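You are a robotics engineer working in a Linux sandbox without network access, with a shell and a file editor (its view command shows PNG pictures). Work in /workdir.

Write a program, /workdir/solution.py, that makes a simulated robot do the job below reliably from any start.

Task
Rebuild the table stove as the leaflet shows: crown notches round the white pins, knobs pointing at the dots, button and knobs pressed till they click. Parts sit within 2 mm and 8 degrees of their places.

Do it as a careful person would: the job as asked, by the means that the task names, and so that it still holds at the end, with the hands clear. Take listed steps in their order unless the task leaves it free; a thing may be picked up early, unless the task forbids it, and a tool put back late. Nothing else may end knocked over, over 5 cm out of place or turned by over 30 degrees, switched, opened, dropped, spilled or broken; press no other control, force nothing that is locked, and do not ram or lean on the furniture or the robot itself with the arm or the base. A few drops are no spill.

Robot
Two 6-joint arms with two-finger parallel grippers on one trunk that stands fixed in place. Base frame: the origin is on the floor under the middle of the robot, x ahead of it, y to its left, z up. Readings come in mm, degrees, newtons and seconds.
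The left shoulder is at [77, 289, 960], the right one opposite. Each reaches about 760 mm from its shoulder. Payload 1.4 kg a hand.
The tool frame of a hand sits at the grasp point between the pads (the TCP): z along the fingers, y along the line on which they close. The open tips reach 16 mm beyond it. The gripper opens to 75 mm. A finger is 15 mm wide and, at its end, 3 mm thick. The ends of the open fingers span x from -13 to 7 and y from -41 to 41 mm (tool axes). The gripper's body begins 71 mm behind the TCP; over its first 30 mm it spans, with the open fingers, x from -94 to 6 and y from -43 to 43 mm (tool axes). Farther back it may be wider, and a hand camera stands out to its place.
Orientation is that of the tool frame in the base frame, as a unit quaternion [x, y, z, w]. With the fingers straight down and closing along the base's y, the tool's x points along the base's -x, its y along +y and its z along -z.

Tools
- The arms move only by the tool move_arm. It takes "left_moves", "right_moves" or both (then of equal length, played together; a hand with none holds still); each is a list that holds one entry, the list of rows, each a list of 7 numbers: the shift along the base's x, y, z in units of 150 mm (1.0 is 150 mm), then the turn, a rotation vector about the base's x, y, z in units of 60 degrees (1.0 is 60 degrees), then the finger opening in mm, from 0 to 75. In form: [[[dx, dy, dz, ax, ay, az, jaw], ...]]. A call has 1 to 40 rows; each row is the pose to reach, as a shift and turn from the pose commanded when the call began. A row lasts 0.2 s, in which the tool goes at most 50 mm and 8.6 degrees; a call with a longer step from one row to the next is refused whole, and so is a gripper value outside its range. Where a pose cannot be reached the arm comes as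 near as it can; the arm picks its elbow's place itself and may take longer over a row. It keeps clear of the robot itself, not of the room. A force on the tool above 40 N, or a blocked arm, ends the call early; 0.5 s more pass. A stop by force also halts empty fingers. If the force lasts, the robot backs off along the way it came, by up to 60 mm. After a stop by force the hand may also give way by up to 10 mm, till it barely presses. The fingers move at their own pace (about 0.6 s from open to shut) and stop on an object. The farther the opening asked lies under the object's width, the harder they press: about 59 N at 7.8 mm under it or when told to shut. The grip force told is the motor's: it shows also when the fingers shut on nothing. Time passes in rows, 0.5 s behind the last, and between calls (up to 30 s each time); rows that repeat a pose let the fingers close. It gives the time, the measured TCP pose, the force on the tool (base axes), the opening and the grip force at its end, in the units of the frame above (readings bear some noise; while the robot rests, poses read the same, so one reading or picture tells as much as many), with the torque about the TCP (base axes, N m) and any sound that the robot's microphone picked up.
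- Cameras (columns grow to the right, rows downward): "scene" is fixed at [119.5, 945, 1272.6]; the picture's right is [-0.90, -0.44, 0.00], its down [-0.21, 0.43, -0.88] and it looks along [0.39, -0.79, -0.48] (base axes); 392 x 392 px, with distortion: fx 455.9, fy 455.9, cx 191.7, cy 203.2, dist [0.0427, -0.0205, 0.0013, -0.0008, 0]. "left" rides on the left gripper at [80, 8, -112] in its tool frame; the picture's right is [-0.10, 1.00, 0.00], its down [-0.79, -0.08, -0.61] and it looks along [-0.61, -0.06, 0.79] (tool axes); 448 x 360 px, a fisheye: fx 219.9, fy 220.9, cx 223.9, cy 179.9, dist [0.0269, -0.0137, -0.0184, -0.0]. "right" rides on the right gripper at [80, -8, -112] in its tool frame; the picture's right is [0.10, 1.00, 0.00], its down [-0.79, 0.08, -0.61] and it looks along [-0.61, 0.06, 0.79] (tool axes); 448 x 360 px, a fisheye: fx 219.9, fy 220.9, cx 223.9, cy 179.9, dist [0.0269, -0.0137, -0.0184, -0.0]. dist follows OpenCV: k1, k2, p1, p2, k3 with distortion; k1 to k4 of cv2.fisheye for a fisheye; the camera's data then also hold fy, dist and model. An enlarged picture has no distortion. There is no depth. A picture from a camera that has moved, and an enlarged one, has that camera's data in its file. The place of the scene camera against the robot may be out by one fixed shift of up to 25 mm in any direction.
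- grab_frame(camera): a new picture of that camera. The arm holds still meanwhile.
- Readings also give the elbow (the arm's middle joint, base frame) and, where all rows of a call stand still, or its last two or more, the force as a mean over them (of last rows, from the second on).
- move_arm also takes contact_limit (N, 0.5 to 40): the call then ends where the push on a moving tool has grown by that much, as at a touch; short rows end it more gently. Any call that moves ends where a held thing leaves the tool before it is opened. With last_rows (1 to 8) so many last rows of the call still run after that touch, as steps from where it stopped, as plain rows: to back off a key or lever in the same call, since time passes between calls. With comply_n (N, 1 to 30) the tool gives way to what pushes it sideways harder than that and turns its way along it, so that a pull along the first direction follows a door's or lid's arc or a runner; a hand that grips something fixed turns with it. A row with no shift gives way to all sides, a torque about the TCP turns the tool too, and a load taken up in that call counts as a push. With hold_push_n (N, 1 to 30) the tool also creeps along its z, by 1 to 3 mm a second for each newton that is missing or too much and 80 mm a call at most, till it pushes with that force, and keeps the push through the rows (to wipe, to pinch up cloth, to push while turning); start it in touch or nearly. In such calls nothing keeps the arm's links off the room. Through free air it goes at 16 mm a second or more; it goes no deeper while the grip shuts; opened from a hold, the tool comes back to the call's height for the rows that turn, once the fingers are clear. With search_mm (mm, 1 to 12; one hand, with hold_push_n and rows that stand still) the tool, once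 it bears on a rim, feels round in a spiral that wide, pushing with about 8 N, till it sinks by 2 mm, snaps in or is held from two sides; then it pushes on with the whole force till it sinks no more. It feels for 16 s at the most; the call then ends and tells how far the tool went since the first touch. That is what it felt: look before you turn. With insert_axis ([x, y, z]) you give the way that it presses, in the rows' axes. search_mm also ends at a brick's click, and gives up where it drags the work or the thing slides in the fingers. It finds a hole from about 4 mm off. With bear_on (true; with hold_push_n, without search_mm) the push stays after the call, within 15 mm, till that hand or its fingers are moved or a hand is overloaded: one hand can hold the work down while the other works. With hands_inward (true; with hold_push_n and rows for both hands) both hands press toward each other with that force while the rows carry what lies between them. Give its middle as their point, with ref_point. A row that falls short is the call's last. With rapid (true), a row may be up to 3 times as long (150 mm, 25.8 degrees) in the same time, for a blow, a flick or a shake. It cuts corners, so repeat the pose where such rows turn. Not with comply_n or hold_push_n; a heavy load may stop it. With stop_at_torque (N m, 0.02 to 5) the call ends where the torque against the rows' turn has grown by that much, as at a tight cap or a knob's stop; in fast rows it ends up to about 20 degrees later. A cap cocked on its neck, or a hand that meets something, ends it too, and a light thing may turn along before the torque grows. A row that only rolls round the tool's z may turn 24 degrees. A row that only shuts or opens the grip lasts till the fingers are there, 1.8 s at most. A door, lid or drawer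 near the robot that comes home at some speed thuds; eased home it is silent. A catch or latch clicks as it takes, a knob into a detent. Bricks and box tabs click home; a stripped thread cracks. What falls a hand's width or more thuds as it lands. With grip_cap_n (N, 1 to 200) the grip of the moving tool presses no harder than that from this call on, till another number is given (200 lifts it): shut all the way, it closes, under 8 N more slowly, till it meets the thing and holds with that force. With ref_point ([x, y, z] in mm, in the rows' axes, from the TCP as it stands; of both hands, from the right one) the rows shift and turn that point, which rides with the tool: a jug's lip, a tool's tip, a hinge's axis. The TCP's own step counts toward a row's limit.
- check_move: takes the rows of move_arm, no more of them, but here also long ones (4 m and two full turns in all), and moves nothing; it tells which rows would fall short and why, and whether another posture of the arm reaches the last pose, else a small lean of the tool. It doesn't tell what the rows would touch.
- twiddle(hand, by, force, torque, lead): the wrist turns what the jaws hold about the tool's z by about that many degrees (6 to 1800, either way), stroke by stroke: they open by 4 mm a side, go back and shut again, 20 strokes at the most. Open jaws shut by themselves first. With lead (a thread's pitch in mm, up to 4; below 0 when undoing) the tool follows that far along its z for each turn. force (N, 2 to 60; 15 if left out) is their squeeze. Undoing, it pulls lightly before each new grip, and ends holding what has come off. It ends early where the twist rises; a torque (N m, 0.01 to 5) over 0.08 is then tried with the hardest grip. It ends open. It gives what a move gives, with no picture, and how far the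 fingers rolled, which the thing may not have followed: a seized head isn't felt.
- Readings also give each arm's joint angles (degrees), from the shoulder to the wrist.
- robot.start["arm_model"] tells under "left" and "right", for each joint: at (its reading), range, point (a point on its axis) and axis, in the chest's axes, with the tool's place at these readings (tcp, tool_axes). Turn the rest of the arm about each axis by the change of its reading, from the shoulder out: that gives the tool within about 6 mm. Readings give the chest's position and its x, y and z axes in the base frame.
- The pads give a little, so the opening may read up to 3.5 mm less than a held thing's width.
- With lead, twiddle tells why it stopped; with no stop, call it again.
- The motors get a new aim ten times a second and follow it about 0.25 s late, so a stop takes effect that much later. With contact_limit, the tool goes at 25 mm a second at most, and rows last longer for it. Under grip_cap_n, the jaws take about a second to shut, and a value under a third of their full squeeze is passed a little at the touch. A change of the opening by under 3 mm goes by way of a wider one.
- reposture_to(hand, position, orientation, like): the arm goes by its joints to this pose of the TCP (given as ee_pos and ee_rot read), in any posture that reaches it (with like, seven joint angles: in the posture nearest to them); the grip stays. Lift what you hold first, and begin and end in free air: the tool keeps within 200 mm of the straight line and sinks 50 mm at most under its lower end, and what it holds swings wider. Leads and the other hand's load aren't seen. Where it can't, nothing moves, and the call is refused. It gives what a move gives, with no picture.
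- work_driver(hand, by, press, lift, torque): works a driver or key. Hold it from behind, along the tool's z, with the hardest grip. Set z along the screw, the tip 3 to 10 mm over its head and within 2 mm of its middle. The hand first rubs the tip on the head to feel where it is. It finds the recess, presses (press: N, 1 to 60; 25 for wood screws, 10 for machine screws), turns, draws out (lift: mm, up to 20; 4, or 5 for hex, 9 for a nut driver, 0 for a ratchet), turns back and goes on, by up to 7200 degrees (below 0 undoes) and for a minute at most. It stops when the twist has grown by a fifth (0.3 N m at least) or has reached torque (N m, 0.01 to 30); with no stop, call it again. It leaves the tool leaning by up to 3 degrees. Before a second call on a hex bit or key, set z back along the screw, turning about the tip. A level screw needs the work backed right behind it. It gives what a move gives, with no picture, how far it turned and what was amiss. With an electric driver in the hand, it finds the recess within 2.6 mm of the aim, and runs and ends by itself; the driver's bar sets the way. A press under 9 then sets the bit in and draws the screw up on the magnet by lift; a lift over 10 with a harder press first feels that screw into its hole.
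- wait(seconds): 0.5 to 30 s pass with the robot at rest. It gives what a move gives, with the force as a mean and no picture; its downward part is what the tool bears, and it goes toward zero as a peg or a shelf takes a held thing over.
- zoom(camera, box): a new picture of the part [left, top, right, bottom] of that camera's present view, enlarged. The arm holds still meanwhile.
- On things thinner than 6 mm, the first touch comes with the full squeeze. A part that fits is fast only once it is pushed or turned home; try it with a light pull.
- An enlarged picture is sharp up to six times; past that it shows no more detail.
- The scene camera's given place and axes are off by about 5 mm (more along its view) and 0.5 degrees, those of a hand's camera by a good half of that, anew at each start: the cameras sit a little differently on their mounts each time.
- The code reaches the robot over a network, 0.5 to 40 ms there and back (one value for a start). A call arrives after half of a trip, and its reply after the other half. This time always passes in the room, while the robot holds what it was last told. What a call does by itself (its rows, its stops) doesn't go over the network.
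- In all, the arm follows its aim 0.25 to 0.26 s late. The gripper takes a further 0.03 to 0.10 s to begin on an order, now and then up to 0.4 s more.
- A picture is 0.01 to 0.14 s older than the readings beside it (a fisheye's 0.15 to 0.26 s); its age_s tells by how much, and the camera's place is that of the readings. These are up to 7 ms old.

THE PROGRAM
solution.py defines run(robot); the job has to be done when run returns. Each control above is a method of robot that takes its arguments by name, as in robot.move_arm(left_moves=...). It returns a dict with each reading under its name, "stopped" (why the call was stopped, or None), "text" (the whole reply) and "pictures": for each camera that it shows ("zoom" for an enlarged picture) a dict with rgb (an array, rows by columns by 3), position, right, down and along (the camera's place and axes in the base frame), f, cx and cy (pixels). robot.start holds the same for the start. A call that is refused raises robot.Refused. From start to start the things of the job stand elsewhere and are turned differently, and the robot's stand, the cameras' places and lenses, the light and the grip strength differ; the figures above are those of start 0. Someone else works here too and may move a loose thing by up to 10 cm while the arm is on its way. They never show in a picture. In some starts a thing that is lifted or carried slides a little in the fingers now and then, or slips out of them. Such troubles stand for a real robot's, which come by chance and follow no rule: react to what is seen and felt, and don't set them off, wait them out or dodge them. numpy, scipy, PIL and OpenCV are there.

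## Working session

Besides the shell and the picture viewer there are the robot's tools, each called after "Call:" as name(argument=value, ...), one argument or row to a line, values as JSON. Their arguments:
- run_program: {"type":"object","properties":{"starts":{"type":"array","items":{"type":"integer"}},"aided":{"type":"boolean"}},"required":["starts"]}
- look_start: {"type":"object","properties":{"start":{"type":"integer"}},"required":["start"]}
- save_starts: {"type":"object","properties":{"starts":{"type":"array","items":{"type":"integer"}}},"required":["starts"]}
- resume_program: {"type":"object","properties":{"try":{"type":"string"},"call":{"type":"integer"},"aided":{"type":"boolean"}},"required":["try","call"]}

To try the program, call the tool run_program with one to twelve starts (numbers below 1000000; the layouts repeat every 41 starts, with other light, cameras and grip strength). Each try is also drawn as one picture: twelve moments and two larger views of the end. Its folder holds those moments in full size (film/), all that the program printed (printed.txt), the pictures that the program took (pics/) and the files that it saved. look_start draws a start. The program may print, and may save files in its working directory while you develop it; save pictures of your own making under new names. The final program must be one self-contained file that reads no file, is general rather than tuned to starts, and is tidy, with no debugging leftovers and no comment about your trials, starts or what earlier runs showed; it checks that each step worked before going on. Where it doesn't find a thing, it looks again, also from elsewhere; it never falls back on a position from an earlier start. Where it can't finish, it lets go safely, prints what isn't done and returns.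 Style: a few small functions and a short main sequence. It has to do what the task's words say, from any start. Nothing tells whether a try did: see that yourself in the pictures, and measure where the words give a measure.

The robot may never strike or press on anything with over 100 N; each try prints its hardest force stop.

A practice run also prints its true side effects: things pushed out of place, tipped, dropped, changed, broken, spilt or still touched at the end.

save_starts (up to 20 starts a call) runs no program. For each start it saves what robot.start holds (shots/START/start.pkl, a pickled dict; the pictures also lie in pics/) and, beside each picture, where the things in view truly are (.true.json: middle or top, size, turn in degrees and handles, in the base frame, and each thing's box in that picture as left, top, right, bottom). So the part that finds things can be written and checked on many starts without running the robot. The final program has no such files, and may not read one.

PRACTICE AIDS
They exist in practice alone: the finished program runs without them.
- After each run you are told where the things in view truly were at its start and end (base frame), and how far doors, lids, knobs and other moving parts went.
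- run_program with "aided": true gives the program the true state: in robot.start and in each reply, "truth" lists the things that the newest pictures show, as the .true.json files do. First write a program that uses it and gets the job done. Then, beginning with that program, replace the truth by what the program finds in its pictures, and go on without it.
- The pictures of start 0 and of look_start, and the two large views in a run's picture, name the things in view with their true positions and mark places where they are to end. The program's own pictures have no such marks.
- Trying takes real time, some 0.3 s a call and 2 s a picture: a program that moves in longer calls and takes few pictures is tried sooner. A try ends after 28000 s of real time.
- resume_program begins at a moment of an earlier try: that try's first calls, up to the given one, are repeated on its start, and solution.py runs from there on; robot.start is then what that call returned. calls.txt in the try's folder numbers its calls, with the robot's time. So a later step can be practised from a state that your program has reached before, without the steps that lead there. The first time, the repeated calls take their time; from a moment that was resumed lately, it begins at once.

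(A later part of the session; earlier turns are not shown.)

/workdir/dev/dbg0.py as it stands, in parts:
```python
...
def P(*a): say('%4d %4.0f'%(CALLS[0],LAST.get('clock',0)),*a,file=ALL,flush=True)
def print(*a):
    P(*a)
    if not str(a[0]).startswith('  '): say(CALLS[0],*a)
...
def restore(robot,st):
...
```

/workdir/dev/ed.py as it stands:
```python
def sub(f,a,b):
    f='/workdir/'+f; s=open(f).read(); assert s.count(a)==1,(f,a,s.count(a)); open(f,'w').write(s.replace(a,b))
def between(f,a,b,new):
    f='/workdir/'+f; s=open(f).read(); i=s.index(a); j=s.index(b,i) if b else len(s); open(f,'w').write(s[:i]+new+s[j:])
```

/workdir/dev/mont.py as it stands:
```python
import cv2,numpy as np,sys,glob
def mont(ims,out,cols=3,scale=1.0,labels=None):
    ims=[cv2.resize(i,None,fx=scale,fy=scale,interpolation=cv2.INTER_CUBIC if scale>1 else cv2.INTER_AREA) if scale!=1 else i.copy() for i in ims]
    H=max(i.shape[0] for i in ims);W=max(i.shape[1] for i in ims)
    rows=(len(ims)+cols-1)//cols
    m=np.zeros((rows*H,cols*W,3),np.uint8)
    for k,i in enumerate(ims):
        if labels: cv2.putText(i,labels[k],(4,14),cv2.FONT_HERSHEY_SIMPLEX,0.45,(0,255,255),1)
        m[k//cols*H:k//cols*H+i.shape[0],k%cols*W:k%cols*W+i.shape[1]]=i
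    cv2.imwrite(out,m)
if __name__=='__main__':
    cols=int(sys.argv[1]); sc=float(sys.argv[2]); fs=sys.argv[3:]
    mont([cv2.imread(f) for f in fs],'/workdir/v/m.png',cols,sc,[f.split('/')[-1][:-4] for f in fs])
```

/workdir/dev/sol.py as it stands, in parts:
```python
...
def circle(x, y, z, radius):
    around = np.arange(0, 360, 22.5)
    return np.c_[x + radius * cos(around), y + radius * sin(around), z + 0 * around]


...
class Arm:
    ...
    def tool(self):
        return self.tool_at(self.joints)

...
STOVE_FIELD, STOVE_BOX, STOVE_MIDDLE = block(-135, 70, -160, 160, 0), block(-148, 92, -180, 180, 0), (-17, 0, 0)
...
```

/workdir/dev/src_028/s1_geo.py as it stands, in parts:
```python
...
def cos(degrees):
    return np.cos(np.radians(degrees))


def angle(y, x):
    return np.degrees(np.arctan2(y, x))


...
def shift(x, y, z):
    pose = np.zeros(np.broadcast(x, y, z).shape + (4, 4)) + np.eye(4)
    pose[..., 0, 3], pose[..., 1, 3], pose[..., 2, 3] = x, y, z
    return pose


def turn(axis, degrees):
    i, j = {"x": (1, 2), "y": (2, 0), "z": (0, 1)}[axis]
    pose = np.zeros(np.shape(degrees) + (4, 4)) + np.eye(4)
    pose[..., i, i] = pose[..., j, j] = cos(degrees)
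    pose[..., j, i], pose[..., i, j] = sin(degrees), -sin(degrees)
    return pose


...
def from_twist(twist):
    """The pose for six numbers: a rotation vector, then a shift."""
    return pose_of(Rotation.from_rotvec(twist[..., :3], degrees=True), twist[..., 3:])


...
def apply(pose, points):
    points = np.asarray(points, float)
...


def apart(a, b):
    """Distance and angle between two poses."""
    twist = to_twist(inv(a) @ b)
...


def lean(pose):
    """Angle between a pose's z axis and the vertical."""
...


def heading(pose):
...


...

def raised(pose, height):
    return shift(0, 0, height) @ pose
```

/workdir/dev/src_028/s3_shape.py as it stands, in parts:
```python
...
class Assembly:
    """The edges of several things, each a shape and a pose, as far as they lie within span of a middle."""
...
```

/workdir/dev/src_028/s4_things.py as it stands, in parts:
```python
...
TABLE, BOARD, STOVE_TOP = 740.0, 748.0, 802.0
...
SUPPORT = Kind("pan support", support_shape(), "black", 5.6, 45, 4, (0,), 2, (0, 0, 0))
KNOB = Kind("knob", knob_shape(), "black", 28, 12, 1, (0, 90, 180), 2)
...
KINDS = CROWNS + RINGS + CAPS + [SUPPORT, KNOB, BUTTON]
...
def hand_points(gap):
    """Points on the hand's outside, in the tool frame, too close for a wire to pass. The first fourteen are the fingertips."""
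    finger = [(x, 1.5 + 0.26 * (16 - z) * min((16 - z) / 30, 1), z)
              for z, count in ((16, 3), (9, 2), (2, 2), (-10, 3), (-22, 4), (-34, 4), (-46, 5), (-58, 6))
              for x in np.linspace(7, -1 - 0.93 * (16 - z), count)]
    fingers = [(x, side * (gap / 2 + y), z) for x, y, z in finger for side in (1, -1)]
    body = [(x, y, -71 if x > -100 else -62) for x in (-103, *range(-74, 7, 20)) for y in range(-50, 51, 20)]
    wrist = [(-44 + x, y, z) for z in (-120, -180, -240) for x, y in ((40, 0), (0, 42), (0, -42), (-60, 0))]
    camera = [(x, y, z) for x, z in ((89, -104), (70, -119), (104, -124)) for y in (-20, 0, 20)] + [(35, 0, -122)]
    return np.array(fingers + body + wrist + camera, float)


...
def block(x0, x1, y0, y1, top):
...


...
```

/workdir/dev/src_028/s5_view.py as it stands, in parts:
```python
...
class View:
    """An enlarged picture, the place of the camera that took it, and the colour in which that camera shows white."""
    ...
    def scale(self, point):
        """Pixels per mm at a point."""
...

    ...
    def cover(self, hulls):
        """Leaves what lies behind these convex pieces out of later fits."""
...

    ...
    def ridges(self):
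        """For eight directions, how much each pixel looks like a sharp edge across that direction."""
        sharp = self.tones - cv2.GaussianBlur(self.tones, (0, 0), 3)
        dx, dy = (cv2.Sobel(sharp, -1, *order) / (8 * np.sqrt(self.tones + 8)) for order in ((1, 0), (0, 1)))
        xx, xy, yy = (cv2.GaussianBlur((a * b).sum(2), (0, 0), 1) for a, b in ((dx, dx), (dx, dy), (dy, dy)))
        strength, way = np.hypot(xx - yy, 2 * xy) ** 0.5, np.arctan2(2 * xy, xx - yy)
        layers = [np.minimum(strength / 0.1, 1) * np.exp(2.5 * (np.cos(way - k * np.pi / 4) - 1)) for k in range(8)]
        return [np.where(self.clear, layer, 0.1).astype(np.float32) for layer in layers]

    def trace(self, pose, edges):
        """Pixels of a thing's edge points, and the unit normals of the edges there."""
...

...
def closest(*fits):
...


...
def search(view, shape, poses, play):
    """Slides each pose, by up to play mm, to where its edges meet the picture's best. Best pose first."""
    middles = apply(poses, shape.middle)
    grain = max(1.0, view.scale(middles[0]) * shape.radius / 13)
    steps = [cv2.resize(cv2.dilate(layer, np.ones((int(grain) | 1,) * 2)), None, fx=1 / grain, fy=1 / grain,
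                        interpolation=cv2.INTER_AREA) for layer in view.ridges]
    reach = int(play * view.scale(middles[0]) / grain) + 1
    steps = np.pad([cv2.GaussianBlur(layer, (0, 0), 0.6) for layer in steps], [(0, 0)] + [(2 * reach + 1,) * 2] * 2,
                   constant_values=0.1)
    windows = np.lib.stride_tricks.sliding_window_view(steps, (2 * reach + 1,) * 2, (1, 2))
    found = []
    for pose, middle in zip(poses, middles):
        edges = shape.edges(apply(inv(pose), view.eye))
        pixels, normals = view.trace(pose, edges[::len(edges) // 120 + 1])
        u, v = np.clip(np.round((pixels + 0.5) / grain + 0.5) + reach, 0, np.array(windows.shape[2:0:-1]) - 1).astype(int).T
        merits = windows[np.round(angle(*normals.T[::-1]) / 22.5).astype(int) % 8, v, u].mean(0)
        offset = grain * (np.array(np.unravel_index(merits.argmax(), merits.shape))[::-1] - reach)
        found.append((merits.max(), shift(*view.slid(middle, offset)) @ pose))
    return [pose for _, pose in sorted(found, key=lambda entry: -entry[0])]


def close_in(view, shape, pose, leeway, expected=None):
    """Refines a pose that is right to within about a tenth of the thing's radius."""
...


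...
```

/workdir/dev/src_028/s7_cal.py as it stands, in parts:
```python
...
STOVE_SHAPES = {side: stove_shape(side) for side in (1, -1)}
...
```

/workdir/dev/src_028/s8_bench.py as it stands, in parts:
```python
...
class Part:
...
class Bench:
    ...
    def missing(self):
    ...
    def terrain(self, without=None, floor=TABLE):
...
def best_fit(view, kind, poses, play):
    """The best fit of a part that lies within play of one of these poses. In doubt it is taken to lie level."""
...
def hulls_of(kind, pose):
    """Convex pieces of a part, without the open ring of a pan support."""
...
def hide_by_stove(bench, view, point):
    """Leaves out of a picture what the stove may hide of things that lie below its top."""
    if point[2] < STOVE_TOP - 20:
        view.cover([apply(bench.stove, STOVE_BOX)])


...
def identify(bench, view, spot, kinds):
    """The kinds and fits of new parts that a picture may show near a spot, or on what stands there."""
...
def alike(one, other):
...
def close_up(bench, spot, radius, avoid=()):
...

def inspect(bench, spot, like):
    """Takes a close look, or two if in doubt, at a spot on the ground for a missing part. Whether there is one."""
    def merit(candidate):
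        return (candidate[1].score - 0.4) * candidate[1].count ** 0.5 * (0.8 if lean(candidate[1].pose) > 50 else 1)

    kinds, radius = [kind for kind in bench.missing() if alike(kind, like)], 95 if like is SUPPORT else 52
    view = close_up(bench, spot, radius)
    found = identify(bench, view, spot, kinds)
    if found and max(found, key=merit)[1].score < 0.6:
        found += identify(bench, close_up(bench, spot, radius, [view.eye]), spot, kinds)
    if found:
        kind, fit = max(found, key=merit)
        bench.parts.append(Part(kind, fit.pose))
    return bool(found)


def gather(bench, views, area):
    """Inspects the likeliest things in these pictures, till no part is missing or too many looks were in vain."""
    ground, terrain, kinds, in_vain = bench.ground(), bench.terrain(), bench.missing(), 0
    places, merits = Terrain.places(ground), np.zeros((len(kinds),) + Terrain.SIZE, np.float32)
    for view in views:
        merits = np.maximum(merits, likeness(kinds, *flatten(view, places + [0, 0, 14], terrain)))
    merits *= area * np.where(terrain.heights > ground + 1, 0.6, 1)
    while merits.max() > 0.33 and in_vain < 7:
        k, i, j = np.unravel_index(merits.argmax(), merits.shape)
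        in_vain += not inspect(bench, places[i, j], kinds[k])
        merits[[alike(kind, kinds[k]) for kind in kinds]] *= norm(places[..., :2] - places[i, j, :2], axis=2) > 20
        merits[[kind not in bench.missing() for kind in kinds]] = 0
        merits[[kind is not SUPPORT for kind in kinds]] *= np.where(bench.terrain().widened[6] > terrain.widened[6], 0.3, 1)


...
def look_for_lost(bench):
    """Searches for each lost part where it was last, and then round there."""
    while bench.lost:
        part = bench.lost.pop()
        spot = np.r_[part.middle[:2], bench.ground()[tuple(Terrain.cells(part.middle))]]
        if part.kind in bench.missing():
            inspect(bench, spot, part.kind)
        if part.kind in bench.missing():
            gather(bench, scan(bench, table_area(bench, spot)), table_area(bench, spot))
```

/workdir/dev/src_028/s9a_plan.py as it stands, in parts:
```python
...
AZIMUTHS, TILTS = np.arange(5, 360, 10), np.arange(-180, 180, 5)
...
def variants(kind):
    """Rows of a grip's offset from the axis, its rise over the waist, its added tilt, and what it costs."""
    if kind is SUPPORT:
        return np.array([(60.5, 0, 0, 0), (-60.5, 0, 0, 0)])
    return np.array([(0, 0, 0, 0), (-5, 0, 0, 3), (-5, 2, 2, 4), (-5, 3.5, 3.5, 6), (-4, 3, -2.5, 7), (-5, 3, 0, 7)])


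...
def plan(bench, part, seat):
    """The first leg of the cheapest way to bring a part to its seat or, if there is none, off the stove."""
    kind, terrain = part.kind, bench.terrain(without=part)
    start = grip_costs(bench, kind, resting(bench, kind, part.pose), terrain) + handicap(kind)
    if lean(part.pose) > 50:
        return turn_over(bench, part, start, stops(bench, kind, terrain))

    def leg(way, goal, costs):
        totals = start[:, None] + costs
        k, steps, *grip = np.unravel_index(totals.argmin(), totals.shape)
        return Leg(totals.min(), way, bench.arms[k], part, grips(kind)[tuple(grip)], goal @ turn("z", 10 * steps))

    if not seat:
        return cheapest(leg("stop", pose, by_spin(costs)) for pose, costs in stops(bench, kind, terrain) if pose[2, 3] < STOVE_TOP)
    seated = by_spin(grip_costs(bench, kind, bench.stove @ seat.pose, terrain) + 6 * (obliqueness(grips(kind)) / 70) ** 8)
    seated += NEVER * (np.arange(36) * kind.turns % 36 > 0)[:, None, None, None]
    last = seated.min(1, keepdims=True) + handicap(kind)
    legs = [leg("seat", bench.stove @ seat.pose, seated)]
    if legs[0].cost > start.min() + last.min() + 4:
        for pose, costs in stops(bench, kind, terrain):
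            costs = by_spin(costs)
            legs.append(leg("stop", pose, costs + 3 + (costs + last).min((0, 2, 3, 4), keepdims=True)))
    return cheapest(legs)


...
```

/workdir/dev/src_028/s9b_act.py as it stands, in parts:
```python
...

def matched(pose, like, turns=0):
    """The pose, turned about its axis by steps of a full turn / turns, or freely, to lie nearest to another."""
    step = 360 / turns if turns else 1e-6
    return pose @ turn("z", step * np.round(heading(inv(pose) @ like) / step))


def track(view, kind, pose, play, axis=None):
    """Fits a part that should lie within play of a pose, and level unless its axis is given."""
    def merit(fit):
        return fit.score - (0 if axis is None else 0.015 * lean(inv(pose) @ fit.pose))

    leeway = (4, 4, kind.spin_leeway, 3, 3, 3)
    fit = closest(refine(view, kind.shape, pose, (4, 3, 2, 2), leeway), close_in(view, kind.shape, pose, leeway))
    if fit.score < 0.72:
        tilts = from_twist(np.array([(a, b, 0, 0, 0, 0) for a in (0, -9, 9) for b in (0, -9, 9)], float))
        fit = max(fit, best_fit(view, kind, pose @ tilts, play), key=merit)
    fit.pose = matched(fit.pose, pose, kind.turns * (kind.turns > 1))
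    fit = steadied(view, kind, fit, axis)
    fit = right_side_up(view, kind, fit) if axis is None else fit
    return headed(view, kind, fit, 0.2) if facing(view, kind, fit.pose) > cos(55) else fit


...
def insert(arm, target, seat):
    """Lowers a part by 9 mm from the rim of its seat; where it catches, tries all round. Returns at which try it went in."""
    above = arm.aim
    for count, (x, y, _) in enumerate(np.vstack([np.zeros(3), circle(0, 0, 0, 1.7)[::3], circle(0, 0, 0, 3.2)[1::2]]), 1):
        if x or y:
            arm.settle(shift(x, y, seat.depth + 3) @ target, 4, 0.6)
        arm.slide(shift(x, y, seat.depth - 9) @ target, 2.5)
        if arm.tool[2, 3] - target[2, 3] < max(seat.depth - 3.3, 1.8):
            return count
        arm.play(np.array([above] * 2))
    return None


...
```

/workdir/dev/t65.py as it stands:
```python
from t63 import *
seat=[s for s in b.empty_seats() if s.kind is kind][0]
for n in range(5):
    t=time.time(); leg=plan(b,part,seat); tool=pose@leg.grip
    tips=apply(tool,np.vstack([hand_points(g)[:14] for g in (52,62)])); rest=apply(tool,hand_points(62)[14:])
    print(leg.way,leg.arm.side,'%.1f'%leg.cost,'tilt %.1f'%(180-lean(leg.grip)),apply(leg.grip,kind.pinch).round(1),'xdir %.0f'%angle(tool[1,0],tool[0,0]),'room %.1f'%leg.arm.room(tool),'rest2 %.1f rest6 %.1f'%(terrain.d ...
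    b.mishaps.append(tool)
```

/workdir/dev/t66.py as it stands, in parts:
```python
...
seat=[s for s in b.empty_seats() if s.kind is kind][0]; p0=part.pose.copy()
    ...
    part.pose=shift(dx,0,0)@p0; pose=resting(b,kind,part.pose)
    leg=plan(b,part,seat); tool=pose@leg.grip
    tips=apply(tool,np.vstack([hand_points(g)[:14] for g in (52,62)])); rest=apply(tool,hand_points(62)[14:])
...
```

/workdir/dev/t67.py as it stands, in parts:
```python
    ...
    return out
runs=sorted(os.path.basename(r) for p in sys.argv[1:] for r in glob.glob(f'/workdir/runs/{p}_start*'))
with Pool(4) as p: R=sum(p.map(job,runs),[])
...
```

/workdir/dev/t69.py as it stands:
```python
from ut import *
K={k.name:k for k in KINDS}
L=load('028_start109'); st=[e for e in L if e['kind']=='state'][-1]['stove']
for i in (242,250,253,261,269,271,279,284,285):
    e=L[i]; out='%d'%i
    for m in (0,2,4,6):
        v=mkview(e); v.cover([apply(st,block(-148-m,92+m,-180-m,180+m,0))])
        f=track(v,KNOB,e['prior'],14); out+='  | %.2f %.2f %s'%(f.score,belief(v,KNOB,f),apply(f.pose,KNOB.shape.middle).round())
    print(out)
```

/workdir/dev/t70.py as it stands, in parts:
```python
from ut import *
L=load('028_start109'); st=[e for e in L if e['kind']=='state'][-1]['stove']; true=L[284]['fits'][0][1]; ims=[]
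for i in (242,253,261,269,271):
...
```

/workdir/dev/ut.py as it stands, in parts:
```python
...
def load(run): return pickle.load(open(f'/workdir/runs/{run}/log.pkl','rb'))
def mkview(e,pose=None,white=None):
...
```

View /workdir/v/m.png

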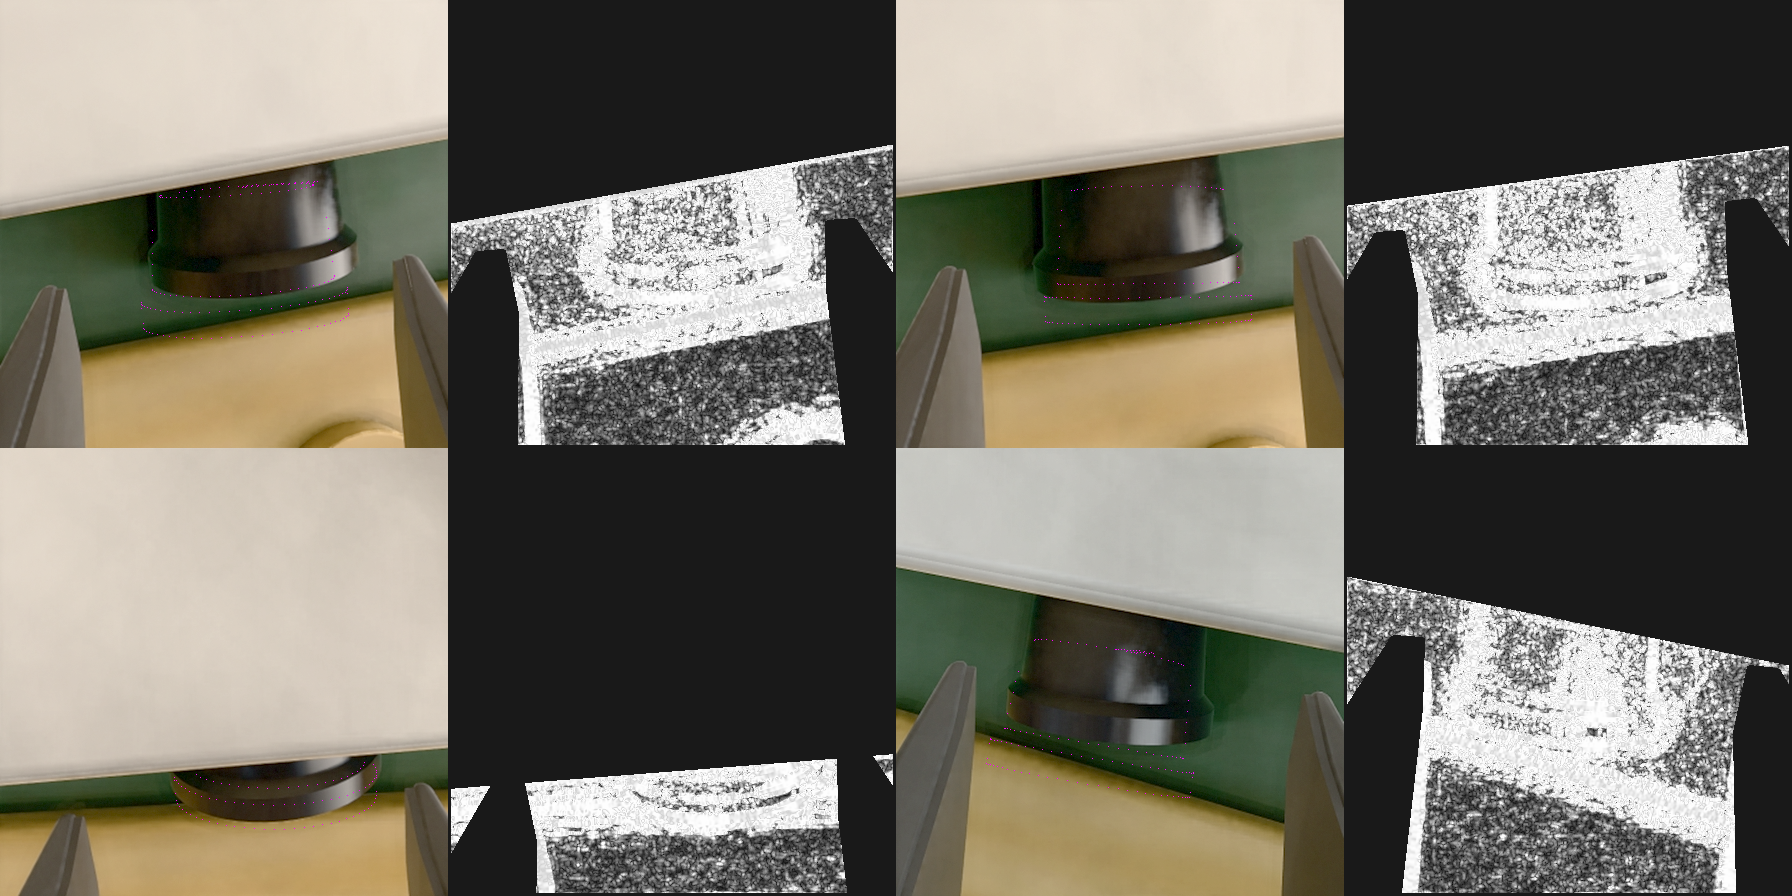

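```bash
cd /workdir/dev; cat > t71.py <<'E'
# benchmark of the coarse search
from ut import *
import os,sol
from multiprocessing import Pool
K={k.name:k for k in KINDS}
def parts(v,blur):
    t=v.tones if not blur else cv2.GaussianBlur(v.tones,(0,0),blur)
    sharp = t - cv2.GaussianBlur(t, (0, 0), 3+blur)
    dx, dy = (cv2.Sobel(sharp, -1, *order) / (8 * np.sqrt(t + 8)) for order in ((1, 0), (0, 1)))
    xx, xy, yy = (cv2.GaussianBlur((a * b).sum(2), (0, 0), 1+blur) for a, b in ((dx, dx), (dx, dy), (dy, dy)))
    s, way = np.hypot(xx - yy, 2 * xy) ** 0.5, np.arctan2(2 * xy, xx - yy)
    return s,[np.exp(2.5 * (np.cos(way - k * np.pi / 4) - 1)) for k in range(8)]
def srch(view,shape,pose,play,layers,fill):
    middle=apply(pose,shape.middle); grain = max(1.0, view.scale(middle) * shape.radius / 13); reach = int(play * view.scale(middle) / grain) + 1
    sm=lambda a:cv2.resize(a,None,fx=1/grain,fy=1/grain,interpolation=cv2.INTER_AREA)
    if fill is None:
        steps=np.array([sm(cv2.dilate(np.where(view.clear,l,0.1).astype(np.float32),np.ones((int(grain)|1,)*2))) for l in layers]); n=0.1
    else:
        steps=np.array([sm(cv2.dilate((l*view.clear).astype(np.float32),np.ones((int(grain)|1,)*2))) for l in layers]); c=sm(view.clear.astype(np.float32))>0.5
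        n=fill*steps[:,c].mean(); steps=np.where(c,steps,n).astype(np.float32)
    steps = np.pad([cv2.GaussianBlur(layer, (0, 0), 0.6) for layer in steps], [(0, 0)] + [(2 * reach + 1,) * 2] * 2, constant_values=n)
    windows = np.lib.stride_tricks.sliding_window_view(steps, (2 * reach + 1,) * 2, (1, 2))
    edges = shape.edges(apply(inv(pose), view.eye)); pixels, normals = view.trace(pose, edges[::len(edges) // 120 + 1])
    u, v = np.clip(np.round((pixels + 0.5) / grain + 0.5) + reach, 0, np.array(windows.shape[2:0:-1]) - 1).astype(int).T
    m = windows[np.round(angle(*normals.T[::-1]) / 22.5).astype(int) % 8, v, u].mean(0)
    d=grain*np.hypot(*(np.indices(m.shape)-reach))/view.scale(middle); near=d<shape.radius/8+.5; far=d>shape.radius/4+1
    return (m[near].max()-m[far].max())/(m.std()+1e-6)
V=[('old',0,lambda s,md:np.minimum(s/.1,1),None),('fill',0,lambda s,md:np.minimum(s/.1,1),1),('sat4',0,lambda s,md:np.minimum(s/max(.1,4*md),1),1),('sat6',0,lambda s,md:np.minimum(s/max(.1,6*md),1),1),
   ('sub',0,lambda s,md:np.clip((s-1.5*md)/.1,0,1),1),('sub2',0,lambda s,md:np.clip((s-1.5*md)/(.05+3*md),0,1),1),('sub2f',0,lambda s,md:np.clip((s-1.5*md)/(.05+3*md),0,1),1.3),('blur',.8,lambda s,md:np.minimum(s/.06,1),1),('blurs',.8,lambda s,md:np.minimum(s/max(.06,6*md),1),1)]
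def one(v,kind,pose):
    pose=pose@from_twist(np.array([3,-3,0,0,0,0.])); P={b:parts(v,b) for b in {x[1] for x in V}}; md={b:np.median(P[b][0]) for b in P}
    return [md[0]]+[srch(v,kind.shape,pose,14,[f(P[b][0],md[b])*w for w in P[b][1]],fill) for _,b,f,fill in V]
def job(run):
    L=load(run); out=[]
    for i,e in list(enumerate(L))[::4]:
        if e['kind']!='look' or not e['fits']: continue
        name,pose,s=e['fits'][-1]
        if name=='stove' or s<0.55: continue
        out.append((name.split()[-1],'id' if 'spot' in e else 'tr',one(mkview(e),K[name],pose)))
    return out
np.set_printoptions(precision=2,suppress=True,linewidth=170)
print([x[0] for x in V])
L=load('028_start109'); st=[e for e in L if e['kind']=='state'][-1]['stove']; true=L[284]['fits'][0][1]
for i in (242,253,261,269,271):
    v=mkview(L[i]); m=2; v.cover([apply(st,block(-148-m,92+m,-180-m,180+m,0))])
    f=closest(*[close_in(v,KNOB.shape,shift(x,y,0)@true,(4,4,.03,3,3,3)) for x in (-3,0,3) for y in (-3,0,3)]); print(i,np.array(one(v,KNOB,f.pose)))
runs=sorted(os.path.basename(r) for p in sys.argv[1:] for r in glob.glob(f'/workdir/runs/{p}_start*'))
with Pool(2) as p: R=sum(p.map(job,runs),[])
A=np.array([r[2] for r in R]); print(len(A),'median strength',np.percentile(A[:,0],[10,50,90,99]).round(3)); print('fails',(A[:,1:]<0).sum(0),'weak',(A[:,1:]<.5).sum(0),'mean',A[:,1:].mean(0))
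for k in sorted({r[:2] for r in R}): a=np.array([r[2] for r in R if r[:2]==k])[:,1:]; print(k,len(a),(a<.5).sum(0),np.percentile(a,10,axis=0))
E
export OMP_NUM_THREADS=1; time python t71.py 027 028
```

```text
['old', 'fill', 'sat4', 'sat6', 'sub', 'sub2', 'sub2f', 'blur', 'blurs']
242 [ 0.05 -1.61 -0.24 -0.24 -0.26 -0.32 -0.33 -0.17  0.17 -0.33]
253 [ 0.05 -1.39 -1.19 -0.61 -0.41 -0.7  -0.41 -0.23 -0.74 -0.57]
261 [0.04 0.13 0.39 0.52 0.71 0.54 0.67 0.6  0.75 0.82]
269 [ 0.06 -1.52 -0.89 -0.05  0.33 -0.12  0.48  0.79 -1.08 -0.18]
271 [ 0.04 -1.53 -0.73 -0.79 -0.7  -0.81 -0.69 -0.54 -0.32 -0.7 ]
622 median strength [0.04 0.06 0.12 0.22]
fails [13  8  0  0  0  0  0  2  0] weak [106  43   3   1   3   1   1  31   2] mean [1.16 1.37 2.16 2.46 2.12 2.49 2.51 1.38 2.36]
('button', 'id') 5 [2 2 2 1 2 1 1 1 1] [0.33 0.33 0.37 0.54 0.37 0.51 0.51 0.41 0.38]
('button', 'tr') 35 [0 0 0 0 0 0 0 0 0] [0.71 0.88 1.14 1.56 1.19 1.57 1.57 0.88 1.35]
('cap', 'id') 28 [0 0 0 0 0 0 0 0 0] [1.23 1.23 1.91 2.3  1.85 2.32 2.32 1.01 1.79]
('cap', 'tr') 114 [24 19  0  0  0  0  0 19  0] [-0.08  0.07  0.95  1.14  1.01  1.24  1.26  0.19  1.12]
('crown', 'id') 10 [0 0 0 0 0 0 0 0 0] [1.64 1.64 1.74 1.93 1.69 1.89 1.89 1.42 1.84]
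('crown', 'tr') 116 [2 0 0 0 0 0 0 0 0] [0.89 1.36 2.22 2.54 2.16 2.48 2.5  1.6  2.52]
('knob', 'id') 16 [1 1 0 0 0 0 0 1 0] [0.56 0.56 0.72 0.8  0.68 0.76 0.76 0.51 0.7 ]
('knob', 'tr') 97 [14  1  0  0  0  0  0  1  0] [0.46 0.91 1.7  2.04 1.71 2.09 2.1  0.94 1.84]
('ring', 'id') 17 [1 1 1 0 1 0 0 1 1] [0.56 0.56 0.73 0.89 0.7  0.86 0.86 0.57 0.75]
('ring', 'tr') 113 [55 19  0  0  0  0  0  8  0] [0.25 0.45 1.03 1.24 0.95 1.23 1.29 0.52 1.31]
('support', 'id') 16 [0 0 0 0 0 0 0 0 0] [1.03 1.04 1.76 2.07 1.59 2.06 2.06 1.19 2.  ]
('support', 'tr') 55 [7 0 0 0 0 0 0 0 0] [0.38 0.97 2.11 2.18 2.01 2.15 2.06 1.2  2.22]
real	1m56.097s
user	3m17.030s
sys	0m13.752s
```

```bash
cd /workdir/dev; python - <<'E'
s=open('t71.py').read(); i=s.index("V=[("); j=s.index("def one")
s=s[:i]+"V=[('sat6',0,lambda s,md:np.minimum(s/max(.1,6*md),1),1),('sat6f',0,lambda s,md:np.minimum(s/max(.1,6*md),1),1.5),('sat9',0,lambda s,md:np.minimum(s/max(.1,9*md),1),1),('sat14',0,lambda s,md:np.minimum(s/max(.1,14*md),1),1),('soft4',0,lambda s,md:s/(s+4*md),1),('sq4',0,lambda s,md:s*s/(s*s+16*md*md),1),('sq4f',0,lambda s,md:s*s/(s*s+16*md*md),1.5),('fix.4',0,lambda s,md:np.minimum(s/.4,1),1)]\n"+s[j:]
open('t71.py','w').write(s.replace('[::4]','[1::3]'))
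E
export OMP_NUM_THREADS=1; time python t71.py 026 028
```

```text
['sat6', 'sat6f', 'sat9', 'sat14', 'soft4', 'sq4', 'sq4f', 'fix.4']
242 [ 0.05 -0.26  0.19 -0.17 -0.08 -0.06 -0.17  0.16 -0.19]
253 [ 0.05 -0.41  0.18 -0.16 -0.   -0.25 -0.24  0.19 -0.29]
261 [0.04 0.71 0.48 0.97 1.06 1.05 0.93 0.75 1.02]
269 [0.06 0.33 1.08 0.65 0.94 0.4  0.56 1.06 0.41]
271 [ 0.04 -0.7  -0.19 -0.65 -0.51 -0.58 -0.63 -0.28 -0.64]
786 median strength [0.04 0.06 0.11 0.17]
fails [0 0 0 1 0 0 0 0] weak [3 3 3 3 3 3 2 2] mean [2.43 2.46 2.7  2.97 2.7  2.67 2.7  2.53]
('button', 'id') 6 [1 1 0 0 0 0 0 0] [0.54 0.54 0.71 1.02 0.83 0.75 0.75 0.84]
('button', 'tr') 74 [0 0 0 0 0 0 0 0] [1.18 1.16 1.54 2.04 1.63 1.61 1.61 1.75]
('cap', 'id') 23 [0 0 0 0 0 0 0 0] [2.09 2.09 2.59 3.02 2.5  2.47 2.47 2.71]
('cap', 'tr') 175 [1 1 2 2 2 2 1 1] [1.28 1.29 1.36 1.58 1.47 1.38 1.47 1.24]
('crown', 'id') 13 [0 0 0 0 0 0 0 0] [2.1  2.1  2.46 2.83 2.55 2.45 2.45 2.54]
('crown', 'tr') 131 [0 0 0 0 0 0 0 0] [2.39 2.48 2.67 2.86 2.66 2.63 2.74 2.49]
('knob', 'id') 23 [0 0 0 0 0 0 0 0] [1.04 1.04 1.28 1.4  1.21 1.24 1.24 1.25]
('knob', 'tr') 114 [0 0 0 0 0 0 0 0] [1.99 2.   2.28 2.59 2.32 2.27 2.28 2.24]
('ring', 'id') 15 [0 0 0 0 0 0 0 0] [1.02 1.02 1.24 1.49 1.36 1.25 1.25 1.21]
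('ring', 'tr') 125 [1 1 1 1 1 1 1 1] [1.21 1.3  1.38 1.54 1.33 1.37 1.41 1.02]
('support', 'id') 17 [0 0 0 0 0 0 0 0] [1.94 1.94 2.22 2.42 2.28 2.18 2.18 1.95]
('support', 'tr') 70 [0 0 0 0 0 0 0 0] [2.12 1.95 2.18 2.3  2.28 2.22 2.11 1.98]
real	1m43.596s
user	3m0.461s
sys	0m9.569s
```

```bash
cd /workdir/dev && python - <<'E'
from ed import *
sub('src/s5_view.py','''        """For eight directions, how much each pixel looks like a sharp edge across that direction."""''','''        """For eight directions, how much each pixel stands out of the picture's noise as an edge across that direction."""''')
sub('src/s5_view.py','''        layers = [np.minimum(strength / 0.1, 1) * np.exp(2.5 * (np.cos(way - k * np.pi / 4) - 1)) for k in range(8)]
        return [np.where(self.clear, layer, 0.1).astype(np.float32) for layer in layers]
''','''        strength = np.minimum(strength / max(0.3, 8 * np.median(strength)), 1)
        return np.float32([strength * np.exp(2.5 * (np.cos(way - k * np.pi / 4) - 1)) for k in range(8)])
''')
between('src/s5_view.py','''    steps = [cv2.resize(cv2.dilate(layer''','''    windows = np.lib''','''    reach = int(play * view.scale(middles[0]) / grain) + 1
    layers = [view.clear] + [cv2.dilate(layer * view.clear, np.ones((int(grain) | 1,) * 2)) for layer in view.ridges]
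    clear, *steps = (cv2.resize(layer, None, fx=1 / grain, fy=1 / grain, interpolation=cv2.INTER_AREA) for layer in layers)
    unseen = 1.5 * (np.mean(steps, 0) * clear).sum() / (clear.sum() + 1)
    steps = np.pad([cv2.GaussianBlur(np.float32(np.where(clear, layer, unseen)), (0, 0), 0.6) for layer in steps],
                   [(0, 0)] + [(2 * reach + 1,) * 2] * 2, constant_values=unseen)
''')
sub('src/s4_things.py','''    finger = [(x, 1.5 + 0.26 * (16 - z) * min((16 - z) / 30, 1), z)
              for z, count in ((16, 3), (9, 2), (2, 2), (-10, 3), (-22, 4), (-34, 4), (-46, 5), (-58, 6))
              for x in np.linspace(7, -1 - 0.93 * (16 - z), count)]
''','''    levels = [(16, 3), (9, 2), (2, 2)] + [(z, 3 - z // 20 if z % 12 == 2 else 1) for z in range(-2, -59, -4)]
    finger = [(x, 1.5 + 0.26 * (16 - z) * min((16 - z) / 30, 1), z)
              for z, count in levels for x in np.linspace(-1 - 0.93 * (16 - z), 7, count)]
''')
sub('src/s9a_plan.py','''(-5, 2, 2, 4), (-5, 3.5, 3.5, 6), (-4, 3, -2.5, 7), (-5, 3, 0, 7)])''','''(-5, 2, 2, 4), (-5, 3.5, 3.5, 6), (-5, 3.3, 1.7, 6.5), (-5, 3, 0, 7)])''')
sub('src/s9a_plan.py','''    kind, terrain = part.kind, bench.terrain(without=part)
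    start = grip_costs''','''    kind, terrain = part.kind, bench.terrain(without=part)
    if not kind.turns and lean(part.pose) < 50:     # a round part is turned so that some grips lie square to the stove
        part.pose = matched(part.pose, bench.stove @ turn("z", AZIMUTHS[0]))
    start = grip_costs''')
sub('src/s9b_act.py','''def matched(pose, like, turns=0):
    """The pose, turned about its axis by steps of a full turn / turns, or freely, to lie nearest to another."""
    step = 360 / turns if turns else 1e-6
    return pose @ turn("z", step * np.round(heading(inv(pose) @ like) / step))


''','')
sub('src/s1_geo.py','''def raised(pose, height):''','''def matched(pose, like, turns=0):
    """The pose, turned about its axis by steps of a full turn / turns, or freely, to lie nearest to another."""
    step = 360 / turns if turns else 1e-6
    return pose @ turn("z", step * np.round(heading(inv(pose) @ like) / step))


def raised(pose, height):''')
sub('src/s9b_act.py','''        fit = max(fit, best_fit(view, kind, pose @ tilts, play), key=merit)
''','''        fit = max(fit, best_fit(view, kind, pose @ tilts, play), key=merit)
    if fit.score < 0.5:
        fit = max(fit, *(close_in(view, kind.shape, shift(*step) @ pose, leeway) for step in circle(0, 0, 0, 3.5)[::2]), key=merit)
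''')
sub('src/s9b_act.py','''        if arm.tool[2, 3] - target[2, 3] < max(seat.depth - 3.3, 1.8):
''','''        *aside, high = (arm.tool - shift(x, y, 0) @ target)[:3, 3]
        if high + max(norm(aside) - 2, 0) / 2 < max(seat.depth - 3.3, 1.8):
''')
sub('src/s8_bench.py','''        view.cover([apply(bench.stove, STOVE_BOX)])''','''        view.cover([apply(bench.stove, STOVE_BOX + 2 * np.sign(STOVE_BOX))])''')
between('src/s8_bench.py','def inspect(','def gather(','''def inspect(bench, spot, like, looks=1):
    """Takes so many close looks at a spot on the ground for a missing part, and one more if in doubt. Whether there is one."""
    def merit(candidate):
        return (candidate[1].score - 0.4) * candidate[1].count ** 0.5 * (0.8 if lean(candidate[1].pose) > 50 else 1)

    kinds, eyes, found = [kind for kind in bench.missing() if alike(kind, like)], [], []
    while len(eyes) < looks + bool(found) and not (found and max(found, key=merit)[1].score > 0.6):
        view = close_up(bench, spot, 95 if like is SUPPORT else 52, eyes)
        found += identify(bench, view, spot, kinds)
        eyes.append(view.eye)
    if found:
        kind, fit = max(found, key=merit)
        bench.parts.append(Part(kind, fit.pose))
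    return bool(found)


''')
sub('src/s8_bench.py','''            inspect(bench, spot, part.kind)
''','''            inspect(bench, spot, part.kind, 3 if spot[2] > BOARD else 1)
''')
E
./build.sh dev/dbg0.py; cd /workdir/dev; python - <<'E'
from sol import *
h=hand_points(62); print(len(h)); print(sorted({(round(z),sum(abs(h[:,2]-z)<.1)//2) for z in h[:110,2]},reverse=True))
E
python t66.py; python t69.py | cut -c1-80
```

```text
144
[(16, np.int64(3)), (9, np.int64(2)), (2, np.int64(2)), (-2, np.int64(1)), (-6, np.int64(1)), (-10, np.int64(4)), (-14, np.int64(1)), (-18, np.int64(1)), (-22, np.int64(5)), (-26, np.int64(1)), (-30, np.int64(1)), (-34, np.int64(5)), (-38, np.int64(1)), (-42, np.int64(1)), (-46, np.int64(6)), (-50, np.int64(1)), (-54, np.int64(1)), (-58, np.int64(6)), (-62, np.int64(3)), (-71, np.int64(15))]
[386.59 242.46 802.1 ] 0.7374723116041441 [258. 498. 493. 253.]
-20 stop right 30.3 tilt 5.0 [ 0.  -0.   7.2] xdir 175 room -0.9 rest2 -5.3 rest6 -4.2
-15 stop right 31.7 tilt 5.0 [-5.   0.4 10.2] xdir 175 room 2.1 rest2 -8.3 rest6 -7.2
-10 stop right 32.0 tilt 5.0 [-5.   0.4 10.2] xdir 175 room 2.2 rest2 -7.2 rest6 -2.9
-6 stop right 39.3 tilt 6.7 [-5.   0.4 10.5] xdir 175 room -0.4 rest2 -4.6 rest6 -0.2
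-3 seat left 61.4 tilt 5.0 [-5.   0.4 10.2] xdir 175 room 0.9 rest2 1.4 rest6 5.7
0 stop right 66.6 tilt 6.7 [-5.   0.4 10.5] xdir 175 room -0.3 rest2 4.2 rest6 8.6
3 stop right 66.5 tilt 6.7 [-5.   0.4 10.5] xdir 175 room -0.2 rest2 8.6 rest6 13.0
6 stop right 157.2 tilt 10.0 [-5.   0.4 10.2] xdir 175 room -6.7 rest2 6.7 rest6 11.3
10 seat left 1001.3 tilt 20.0 [0.  0.  7.2] xdir -155 room 37.1 rest2 48.9 rest6 48.9
14 seat left 1001.3 tilt 20.0 [0.  0.  7.2] xdir -155 room 39.4 rest2 48.9 rest6 48.9
242  | 0.64 0.92 [389. -12. 757.]  | 0.65 0.93 [389. -12. 757.]  | 0.66 0.94 [39
250  | 0.58 0.72 [384. -11. 752.]  | 0.58 0.72 [384. -11. 752.]  | 0.58 0.72 [38
253  | 0.68 0.96 [390. -12. 757.]  | 0.68 0.96 [390. -12. 757.]  | 0.67 0.95 [39
261  | 0.67 0.91 [391. -13. 756.]  | 0.79 1.07 [391. -14. 753.]  | 0.58 0.84 [38
269  | 0.69 0.97 [382. -12. 752.]  | 0.68 0.96 [383. -12. 753.]  | 0.67 0.95 [38
271  | 0.53 0.80 [384. -18. 766.]  | 0.53 0.80 [384. -18. 766.]  | 0.15 0.35 [39
279  | 0.57 0.71 [385. -11. 752.]  | 0.57 0.71 [385. -11. 752.]  | 0.57 0.71 [38
284  | 0.75 1.00 [390. -12. 757.]  | 0.76 1.04 [390. -13. 756.]  | 0.83 1.11 [39
285  | 0.71 0.94 [391. -13. 756.]  | 0.79 1.07 [391. -13. 756.]  | 0.87 1.12 [39
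```

```bash
cd /workdir/dev; sed -i 's/leg=plan(b,part,seat); tool=pose@leg.grip/leg=plan(b,part,seat); tool=resting(b,kind,part.pose)@leg.grip/' t66.py t65.py; python t66.py; python t65.py; cat > t72.py <<'E'
# regression of identify and of the stove search against the logs
from ut import *
import os
from multiprocessing import Pool
exec(open('dbg0.py').read().split("def restore")[1].split("@wrap")[0].join(["def restore",""]))
K={k.name:k for k in KINDS}
def merit(c): return (c[1].score - 0.4) * c[1].count ** 0.5 * (0.8 if lean(c[1].pose) > 50 else 1)
def job(run):
    L=load(run); out=[]; n=0; b=None
    for i,e in enumerate(L):
        if e['kind']!='look': continue
        if 'spot' in e:
            b=restore(None,e['state']); r=identify(b,mkview(e),e['spot'],[K[k] for k in e['kinds']]); n+=1
            if not r and not e['fits']: continue
            if not r: out.append(f'{run} {i} LOST {e["fits"][-1][0]} {e["fits"][-1][2]:.2f}'); continue
            k,f=max(r,key=merit); mid=apply(f.pose,k.shape.middle)
            same=[g for g in e['fits'] if g[0]==k.name and norm(apply(g[1],k.shape.middle)-mid)<5 and abs(lean(g[1])-lean(f.pose))<6]
            if not same or f.score<max(g[2] for g in e['fits'])-.12: out.append(f'{run} {i} {k.name} {f.score:.2f} {mid.round()} {lean(f.pose):.0f} was '+' ; '.join(f'{g[0]} {g[2]:.2f} {apply(g[1],K[g[0]].shape.middle).round()} {lean(g[1]):.0f}' for g in e['fits'][-2:]))
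        elif 'built' in e and i%5==0:
            v=mkview(e); v.cover(hulls_of(K[e['part'][0]],e['part'][1])); sh=Assembly([(STOVE_SHAPES[e['large']],np.eye(4))]+[(K[n_].shape,p) for n_,p in e['built']],e['seat'][:3,3],220)
            true=e['fits'][-1][1]; g=search(v,sh,(shift(7,-6,0)@true)[None],12)[0]
            if apart(g,true)[0]>2: out.append(f'{run} {i} stove off {apart(g,true)[0]:.1f}')
    return n,out
runs=sorted(os.path.basename(r) for p in sys.argv[1:] for r in glob.glob(f'/workdir/runs/{p}_start*'))
with Pool(2) as p: R=p.map(job,runs,1)
print(sum(r[0] for r in R)); print('\n'.join(sum([r[1] for r in R],[])[:50]))
E
export OMP_NUM_THREADS=1; time python t72.py 028
```

```text
[386.59 242.46 802.1 ] 0.7374723116041441 [258. 498. 493. 253.]
-20 stop right 30.3 tilt 5.0 [ 0.  -0.   7.2] xdir -179 room -0.1 rest2 -5.3 rest6 -5.3
-15 stop right 31.7 tilt 5.0 [-5.   0.4 10.2] xdir -179 room 2.9 rest2 -8.3 rest6 -8.3
-10 stop right 32.0 tilt 5.0 [-5.   0.4 10.2] xdir -179 room 3.0 rest2 -8.3 rest6 -6.7
-6 stop right 39.3 tilt 6.7 [-5.   0.4 10.5] xdir -179 room 0.3 rest2 -5.7 rest6 -4.2
-3 seat left 61.4 tilt 5.0 [-5.   0.4 10.2] xdir -179 room 1.3 rest2 -2.4 rest6 1.9
0 stop right 66.6 tilt 6.7 [-5.   0.4 10.5] xdir -179 room 0.5 rest2 -4.2 rest6 4.2
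3 stop right 66.5 tilt 6.7 [-5.   0.4 10.5] xdir -179 room 0.5 rest2 0.2 rest6 8.6
6 stop right 157.2 tilt 10.0 [-5.   0.4 10.2] xdir -179 room -6.0 rest2 0.5 rest6 7.2
10 seat left 1001.3 tilt 20.0 [0.  0.  7.2] xdir -149 room 38.4 rest2 48.9 rest6 48.9
14 seat left 1001.3 tilt 20.0 [0.  0.  7.2] xdir -149 room 40.7 rest2 48.9 rest6 48.9
stop right 66.6 tilt 6.7 [-5.   0.4 10.5] xdir -179 room 0.5 rest2 -4.2 rest6 4.2 4.6s
stop right 71.6 tilt 6.7 [-5.   0.4 10.5] xdir -179 room 0.5 rest2 -4.2 rest6 4.2 4.3s
stop right 76.6 tilt 6.7 [-5.   0.4 10.5] xdir -179 room 0.5 rest2 -4.2 rest6 4.2 5.0s
stop right 81.6 tilt 6.7 [-5.   0.4 10.5] xdir -179 room 0.5 rest2 -4.2 rest6 4.2 4.7s
stop right 86.6 tilt 6.7 [-5.   0.4 10.5] xdir -179 room 0.5 rest2 -4.2 rest6 4.2 3.4s
194
028_start109 44 knob 0.80 [389. -12. 757.] 90 was 
028_start109 195 stove off 3.4
028_start109 205 stove off 4.3
028_start109 220 stove off 3.3
028_start109 230 stove off 4.5
028_start109 243 knob 0.77 [392. -12. 757.] 90 was 
028_start109 254 knob 0.77 [392. -12. 757.] 90 was 
028_start109 272 knob 0.77 [391. -13. 757.] 90 was 
028_start45 120 stove off 2.5
028_start45 180 stove off 2.4
028_start45 195 stove off 2.0
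028_start46 36 large cap 0.78 [213. 146. 747.] 13 was large cap 0.62 [213. 146. 746.] 0
028_start46 70 stove off 4.2
028_start49 165 stove off 2.9
028_start49 180 stove off 2.9
028_start49 190 stove off 2.8
028_start52 38 large cap 0.71 [251. 159. 746.] 0 was large cap 0.83 [251. 159. 746.] 13
028_start52 55 stove off 3.2
028_start52 95 stove off 2.7
028_start52 125 stove off 2.3
028_start52 165 stove off 3.1
028_start52 185 stove off 2.6
028_start55 55 stove off 2.4
028_start55 145 stove off 2.5
028_start55 185 stove off 4.8
028_start55 200 stove off 4.4
028_start55 220 stove off 3.8
028_start55 225 stove off 2.2
028_start58 160 stove off 2.4
028_start58 180 stove off 2.1
028_start58 210 stove off 2.9
028_start63 105 stove off 2.0
028_start63 215 stove off 2.5
028_start67 165 stove off 2.8
028_start67 205 stove off 3.2
028_start71 55 stove off 3.0
028_start71 165 stove off 2.2
028_start71 180 stove off 6.6
028_start71 195 stove off 6.5
028_start71 210 stove off 2.1
028_start82 170 stove off 3.2
028_start82 200 stove off 2.0
028_start87 65 stove off 3.4
028_start87 105 stove off 2.2
028_start87 130 stove off 2.3
028_start87 155 stove off 3.1
028_start87 170 stove off 3.8
real	3m39.159s
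user	6m34.094s
sys	0m12.204s
```

```bash
cd /workdir/dev; cat src_028/s*.py > solold.py; cat > t73.py <<'E'
from ut import *
import os,solold as O
from multiprocessing import Pool
K={k.name:k for k in KINDS}
def job(run):
    L=load(run); out=[]
    for i,e in enumerate(L):
        if e['kind']=='look' and 'built' in e and i%5==0:
            v=mkview(e); v.cover(hulls_of(K[e['part'][0]],e['part'][1])); sh=Assembly([(STOVE_SHAPES[e['large']],np.eye(4))]+[(K[n_].shape,p) for n_,p in e['built']],e['seat'][:3,3],220)
            w=O.View(dict(rgb=e['rgb'],f=e['f'],cx=e['c'][0],cy=e['c'][1]),e['pose'],e['white']); w.clear=v.clear
            true=e['fits'][-1][1]; r=[]
            for S,x in ((O.search,w),(search,v)):
                g=S(x,sh,(shift(7,-6,0)@true)[None],12)[0]; f=close_in(v,sh,g,(0.7, 0.7, 1, 4, 4, 3),e['stove']); r+=[apart(g,true)[0],norm(apply(f.pose,e['seat'][:3,3])-apply(true,e['seat'][:3,3]))]
            out.append(r)
    return out
runs=sorted(os.path.basename(r) for p in sys.argv[1:] for r in glob.glob(f'/workdir/runs/{p}_start*'))
with Pool(2) as p: A=np.array(sum(p.map(job,runs,1),[]))
print(len(A)); print(np.percentile(A,[50,75,90,97,100],axis=0)); print((A>2).sum(0))
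E
export OMP_NUM_THREADS=1; time python t73.py 028
```

```text
130
[[ 1.84  0.01  1.53  0.  ]
 [ 3.1   0.03  2.28  0.02]
 [ 4.21  3.34  3.2   1.12]
 [ 7.12  6.37  4.38  3.6 ]
 [15.77 14.22  6.6   4.61]]
[61 18 41 11]
real	0m48.522s
user	1m21.892s
sys	0m4.417s
```

```bash
cd /workdir/dev; export OMP_NUM_THREADS=1; (python t62.py 028_start87 028_start67 028_start45 028_start49 028_start52 > o1.txt & python t62.py 028_start55 028_start58 028_start63 028_start71 028_start82 > o2.txt; wait); cat o1.txt o2.txt | cut -c1-170 | head -50
```

```text
028_start87 150 measure_loose button 0.57->0.58 old [-0.   0.8  0.   4.3  3.7  2.6] new [-0.7 -1.  -0.   3.8  3.9  0.8]
028_start45 166 measure_loose button 0.66->0.59 old [-0.1 -1.1 -0.   5.1 -1.5 -1.4] new [ 1.   0.  -0.   5.  -2.  -4.5]
028_start52 171 measure_loose button 0.69->0.68 old [-0.8 -0.1 -0.   3.2  3.1  4.6] new [-0.2  1.3 -0.   3.7  2.9  3.1]
437 [[0.   0.   0.  ]
 [0.01 0.01 0.  ]
 [0.08 0.25 0.  ]]
028_start58 179 measure_held button 0.72->0.73 old [-1.5  0.3  0.  -0.6  2.   3.8] new [-0.5  0.5  0.  -0.6  1.8  2.3]
028_start71 127 measure_held large cap 0.53->0.84 old [-1.7 -0.   0.   0.2 -0.3 -0.8] new [ 0.7  0.7 -0.   0.5 -2.6 -4. ]
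028_start82 119 measure_loose large cap 0.91->0.93 old [-1.3 -0.1 -0.   1.3 -2.7  0.9] new [  8.6 -14.3  -0.    2.8  -1.6   1.4]
477 [[0.   0.   0.  ]
 [0.01 0.01 0.  ]
 [0.51 0.88 0.01]]
```

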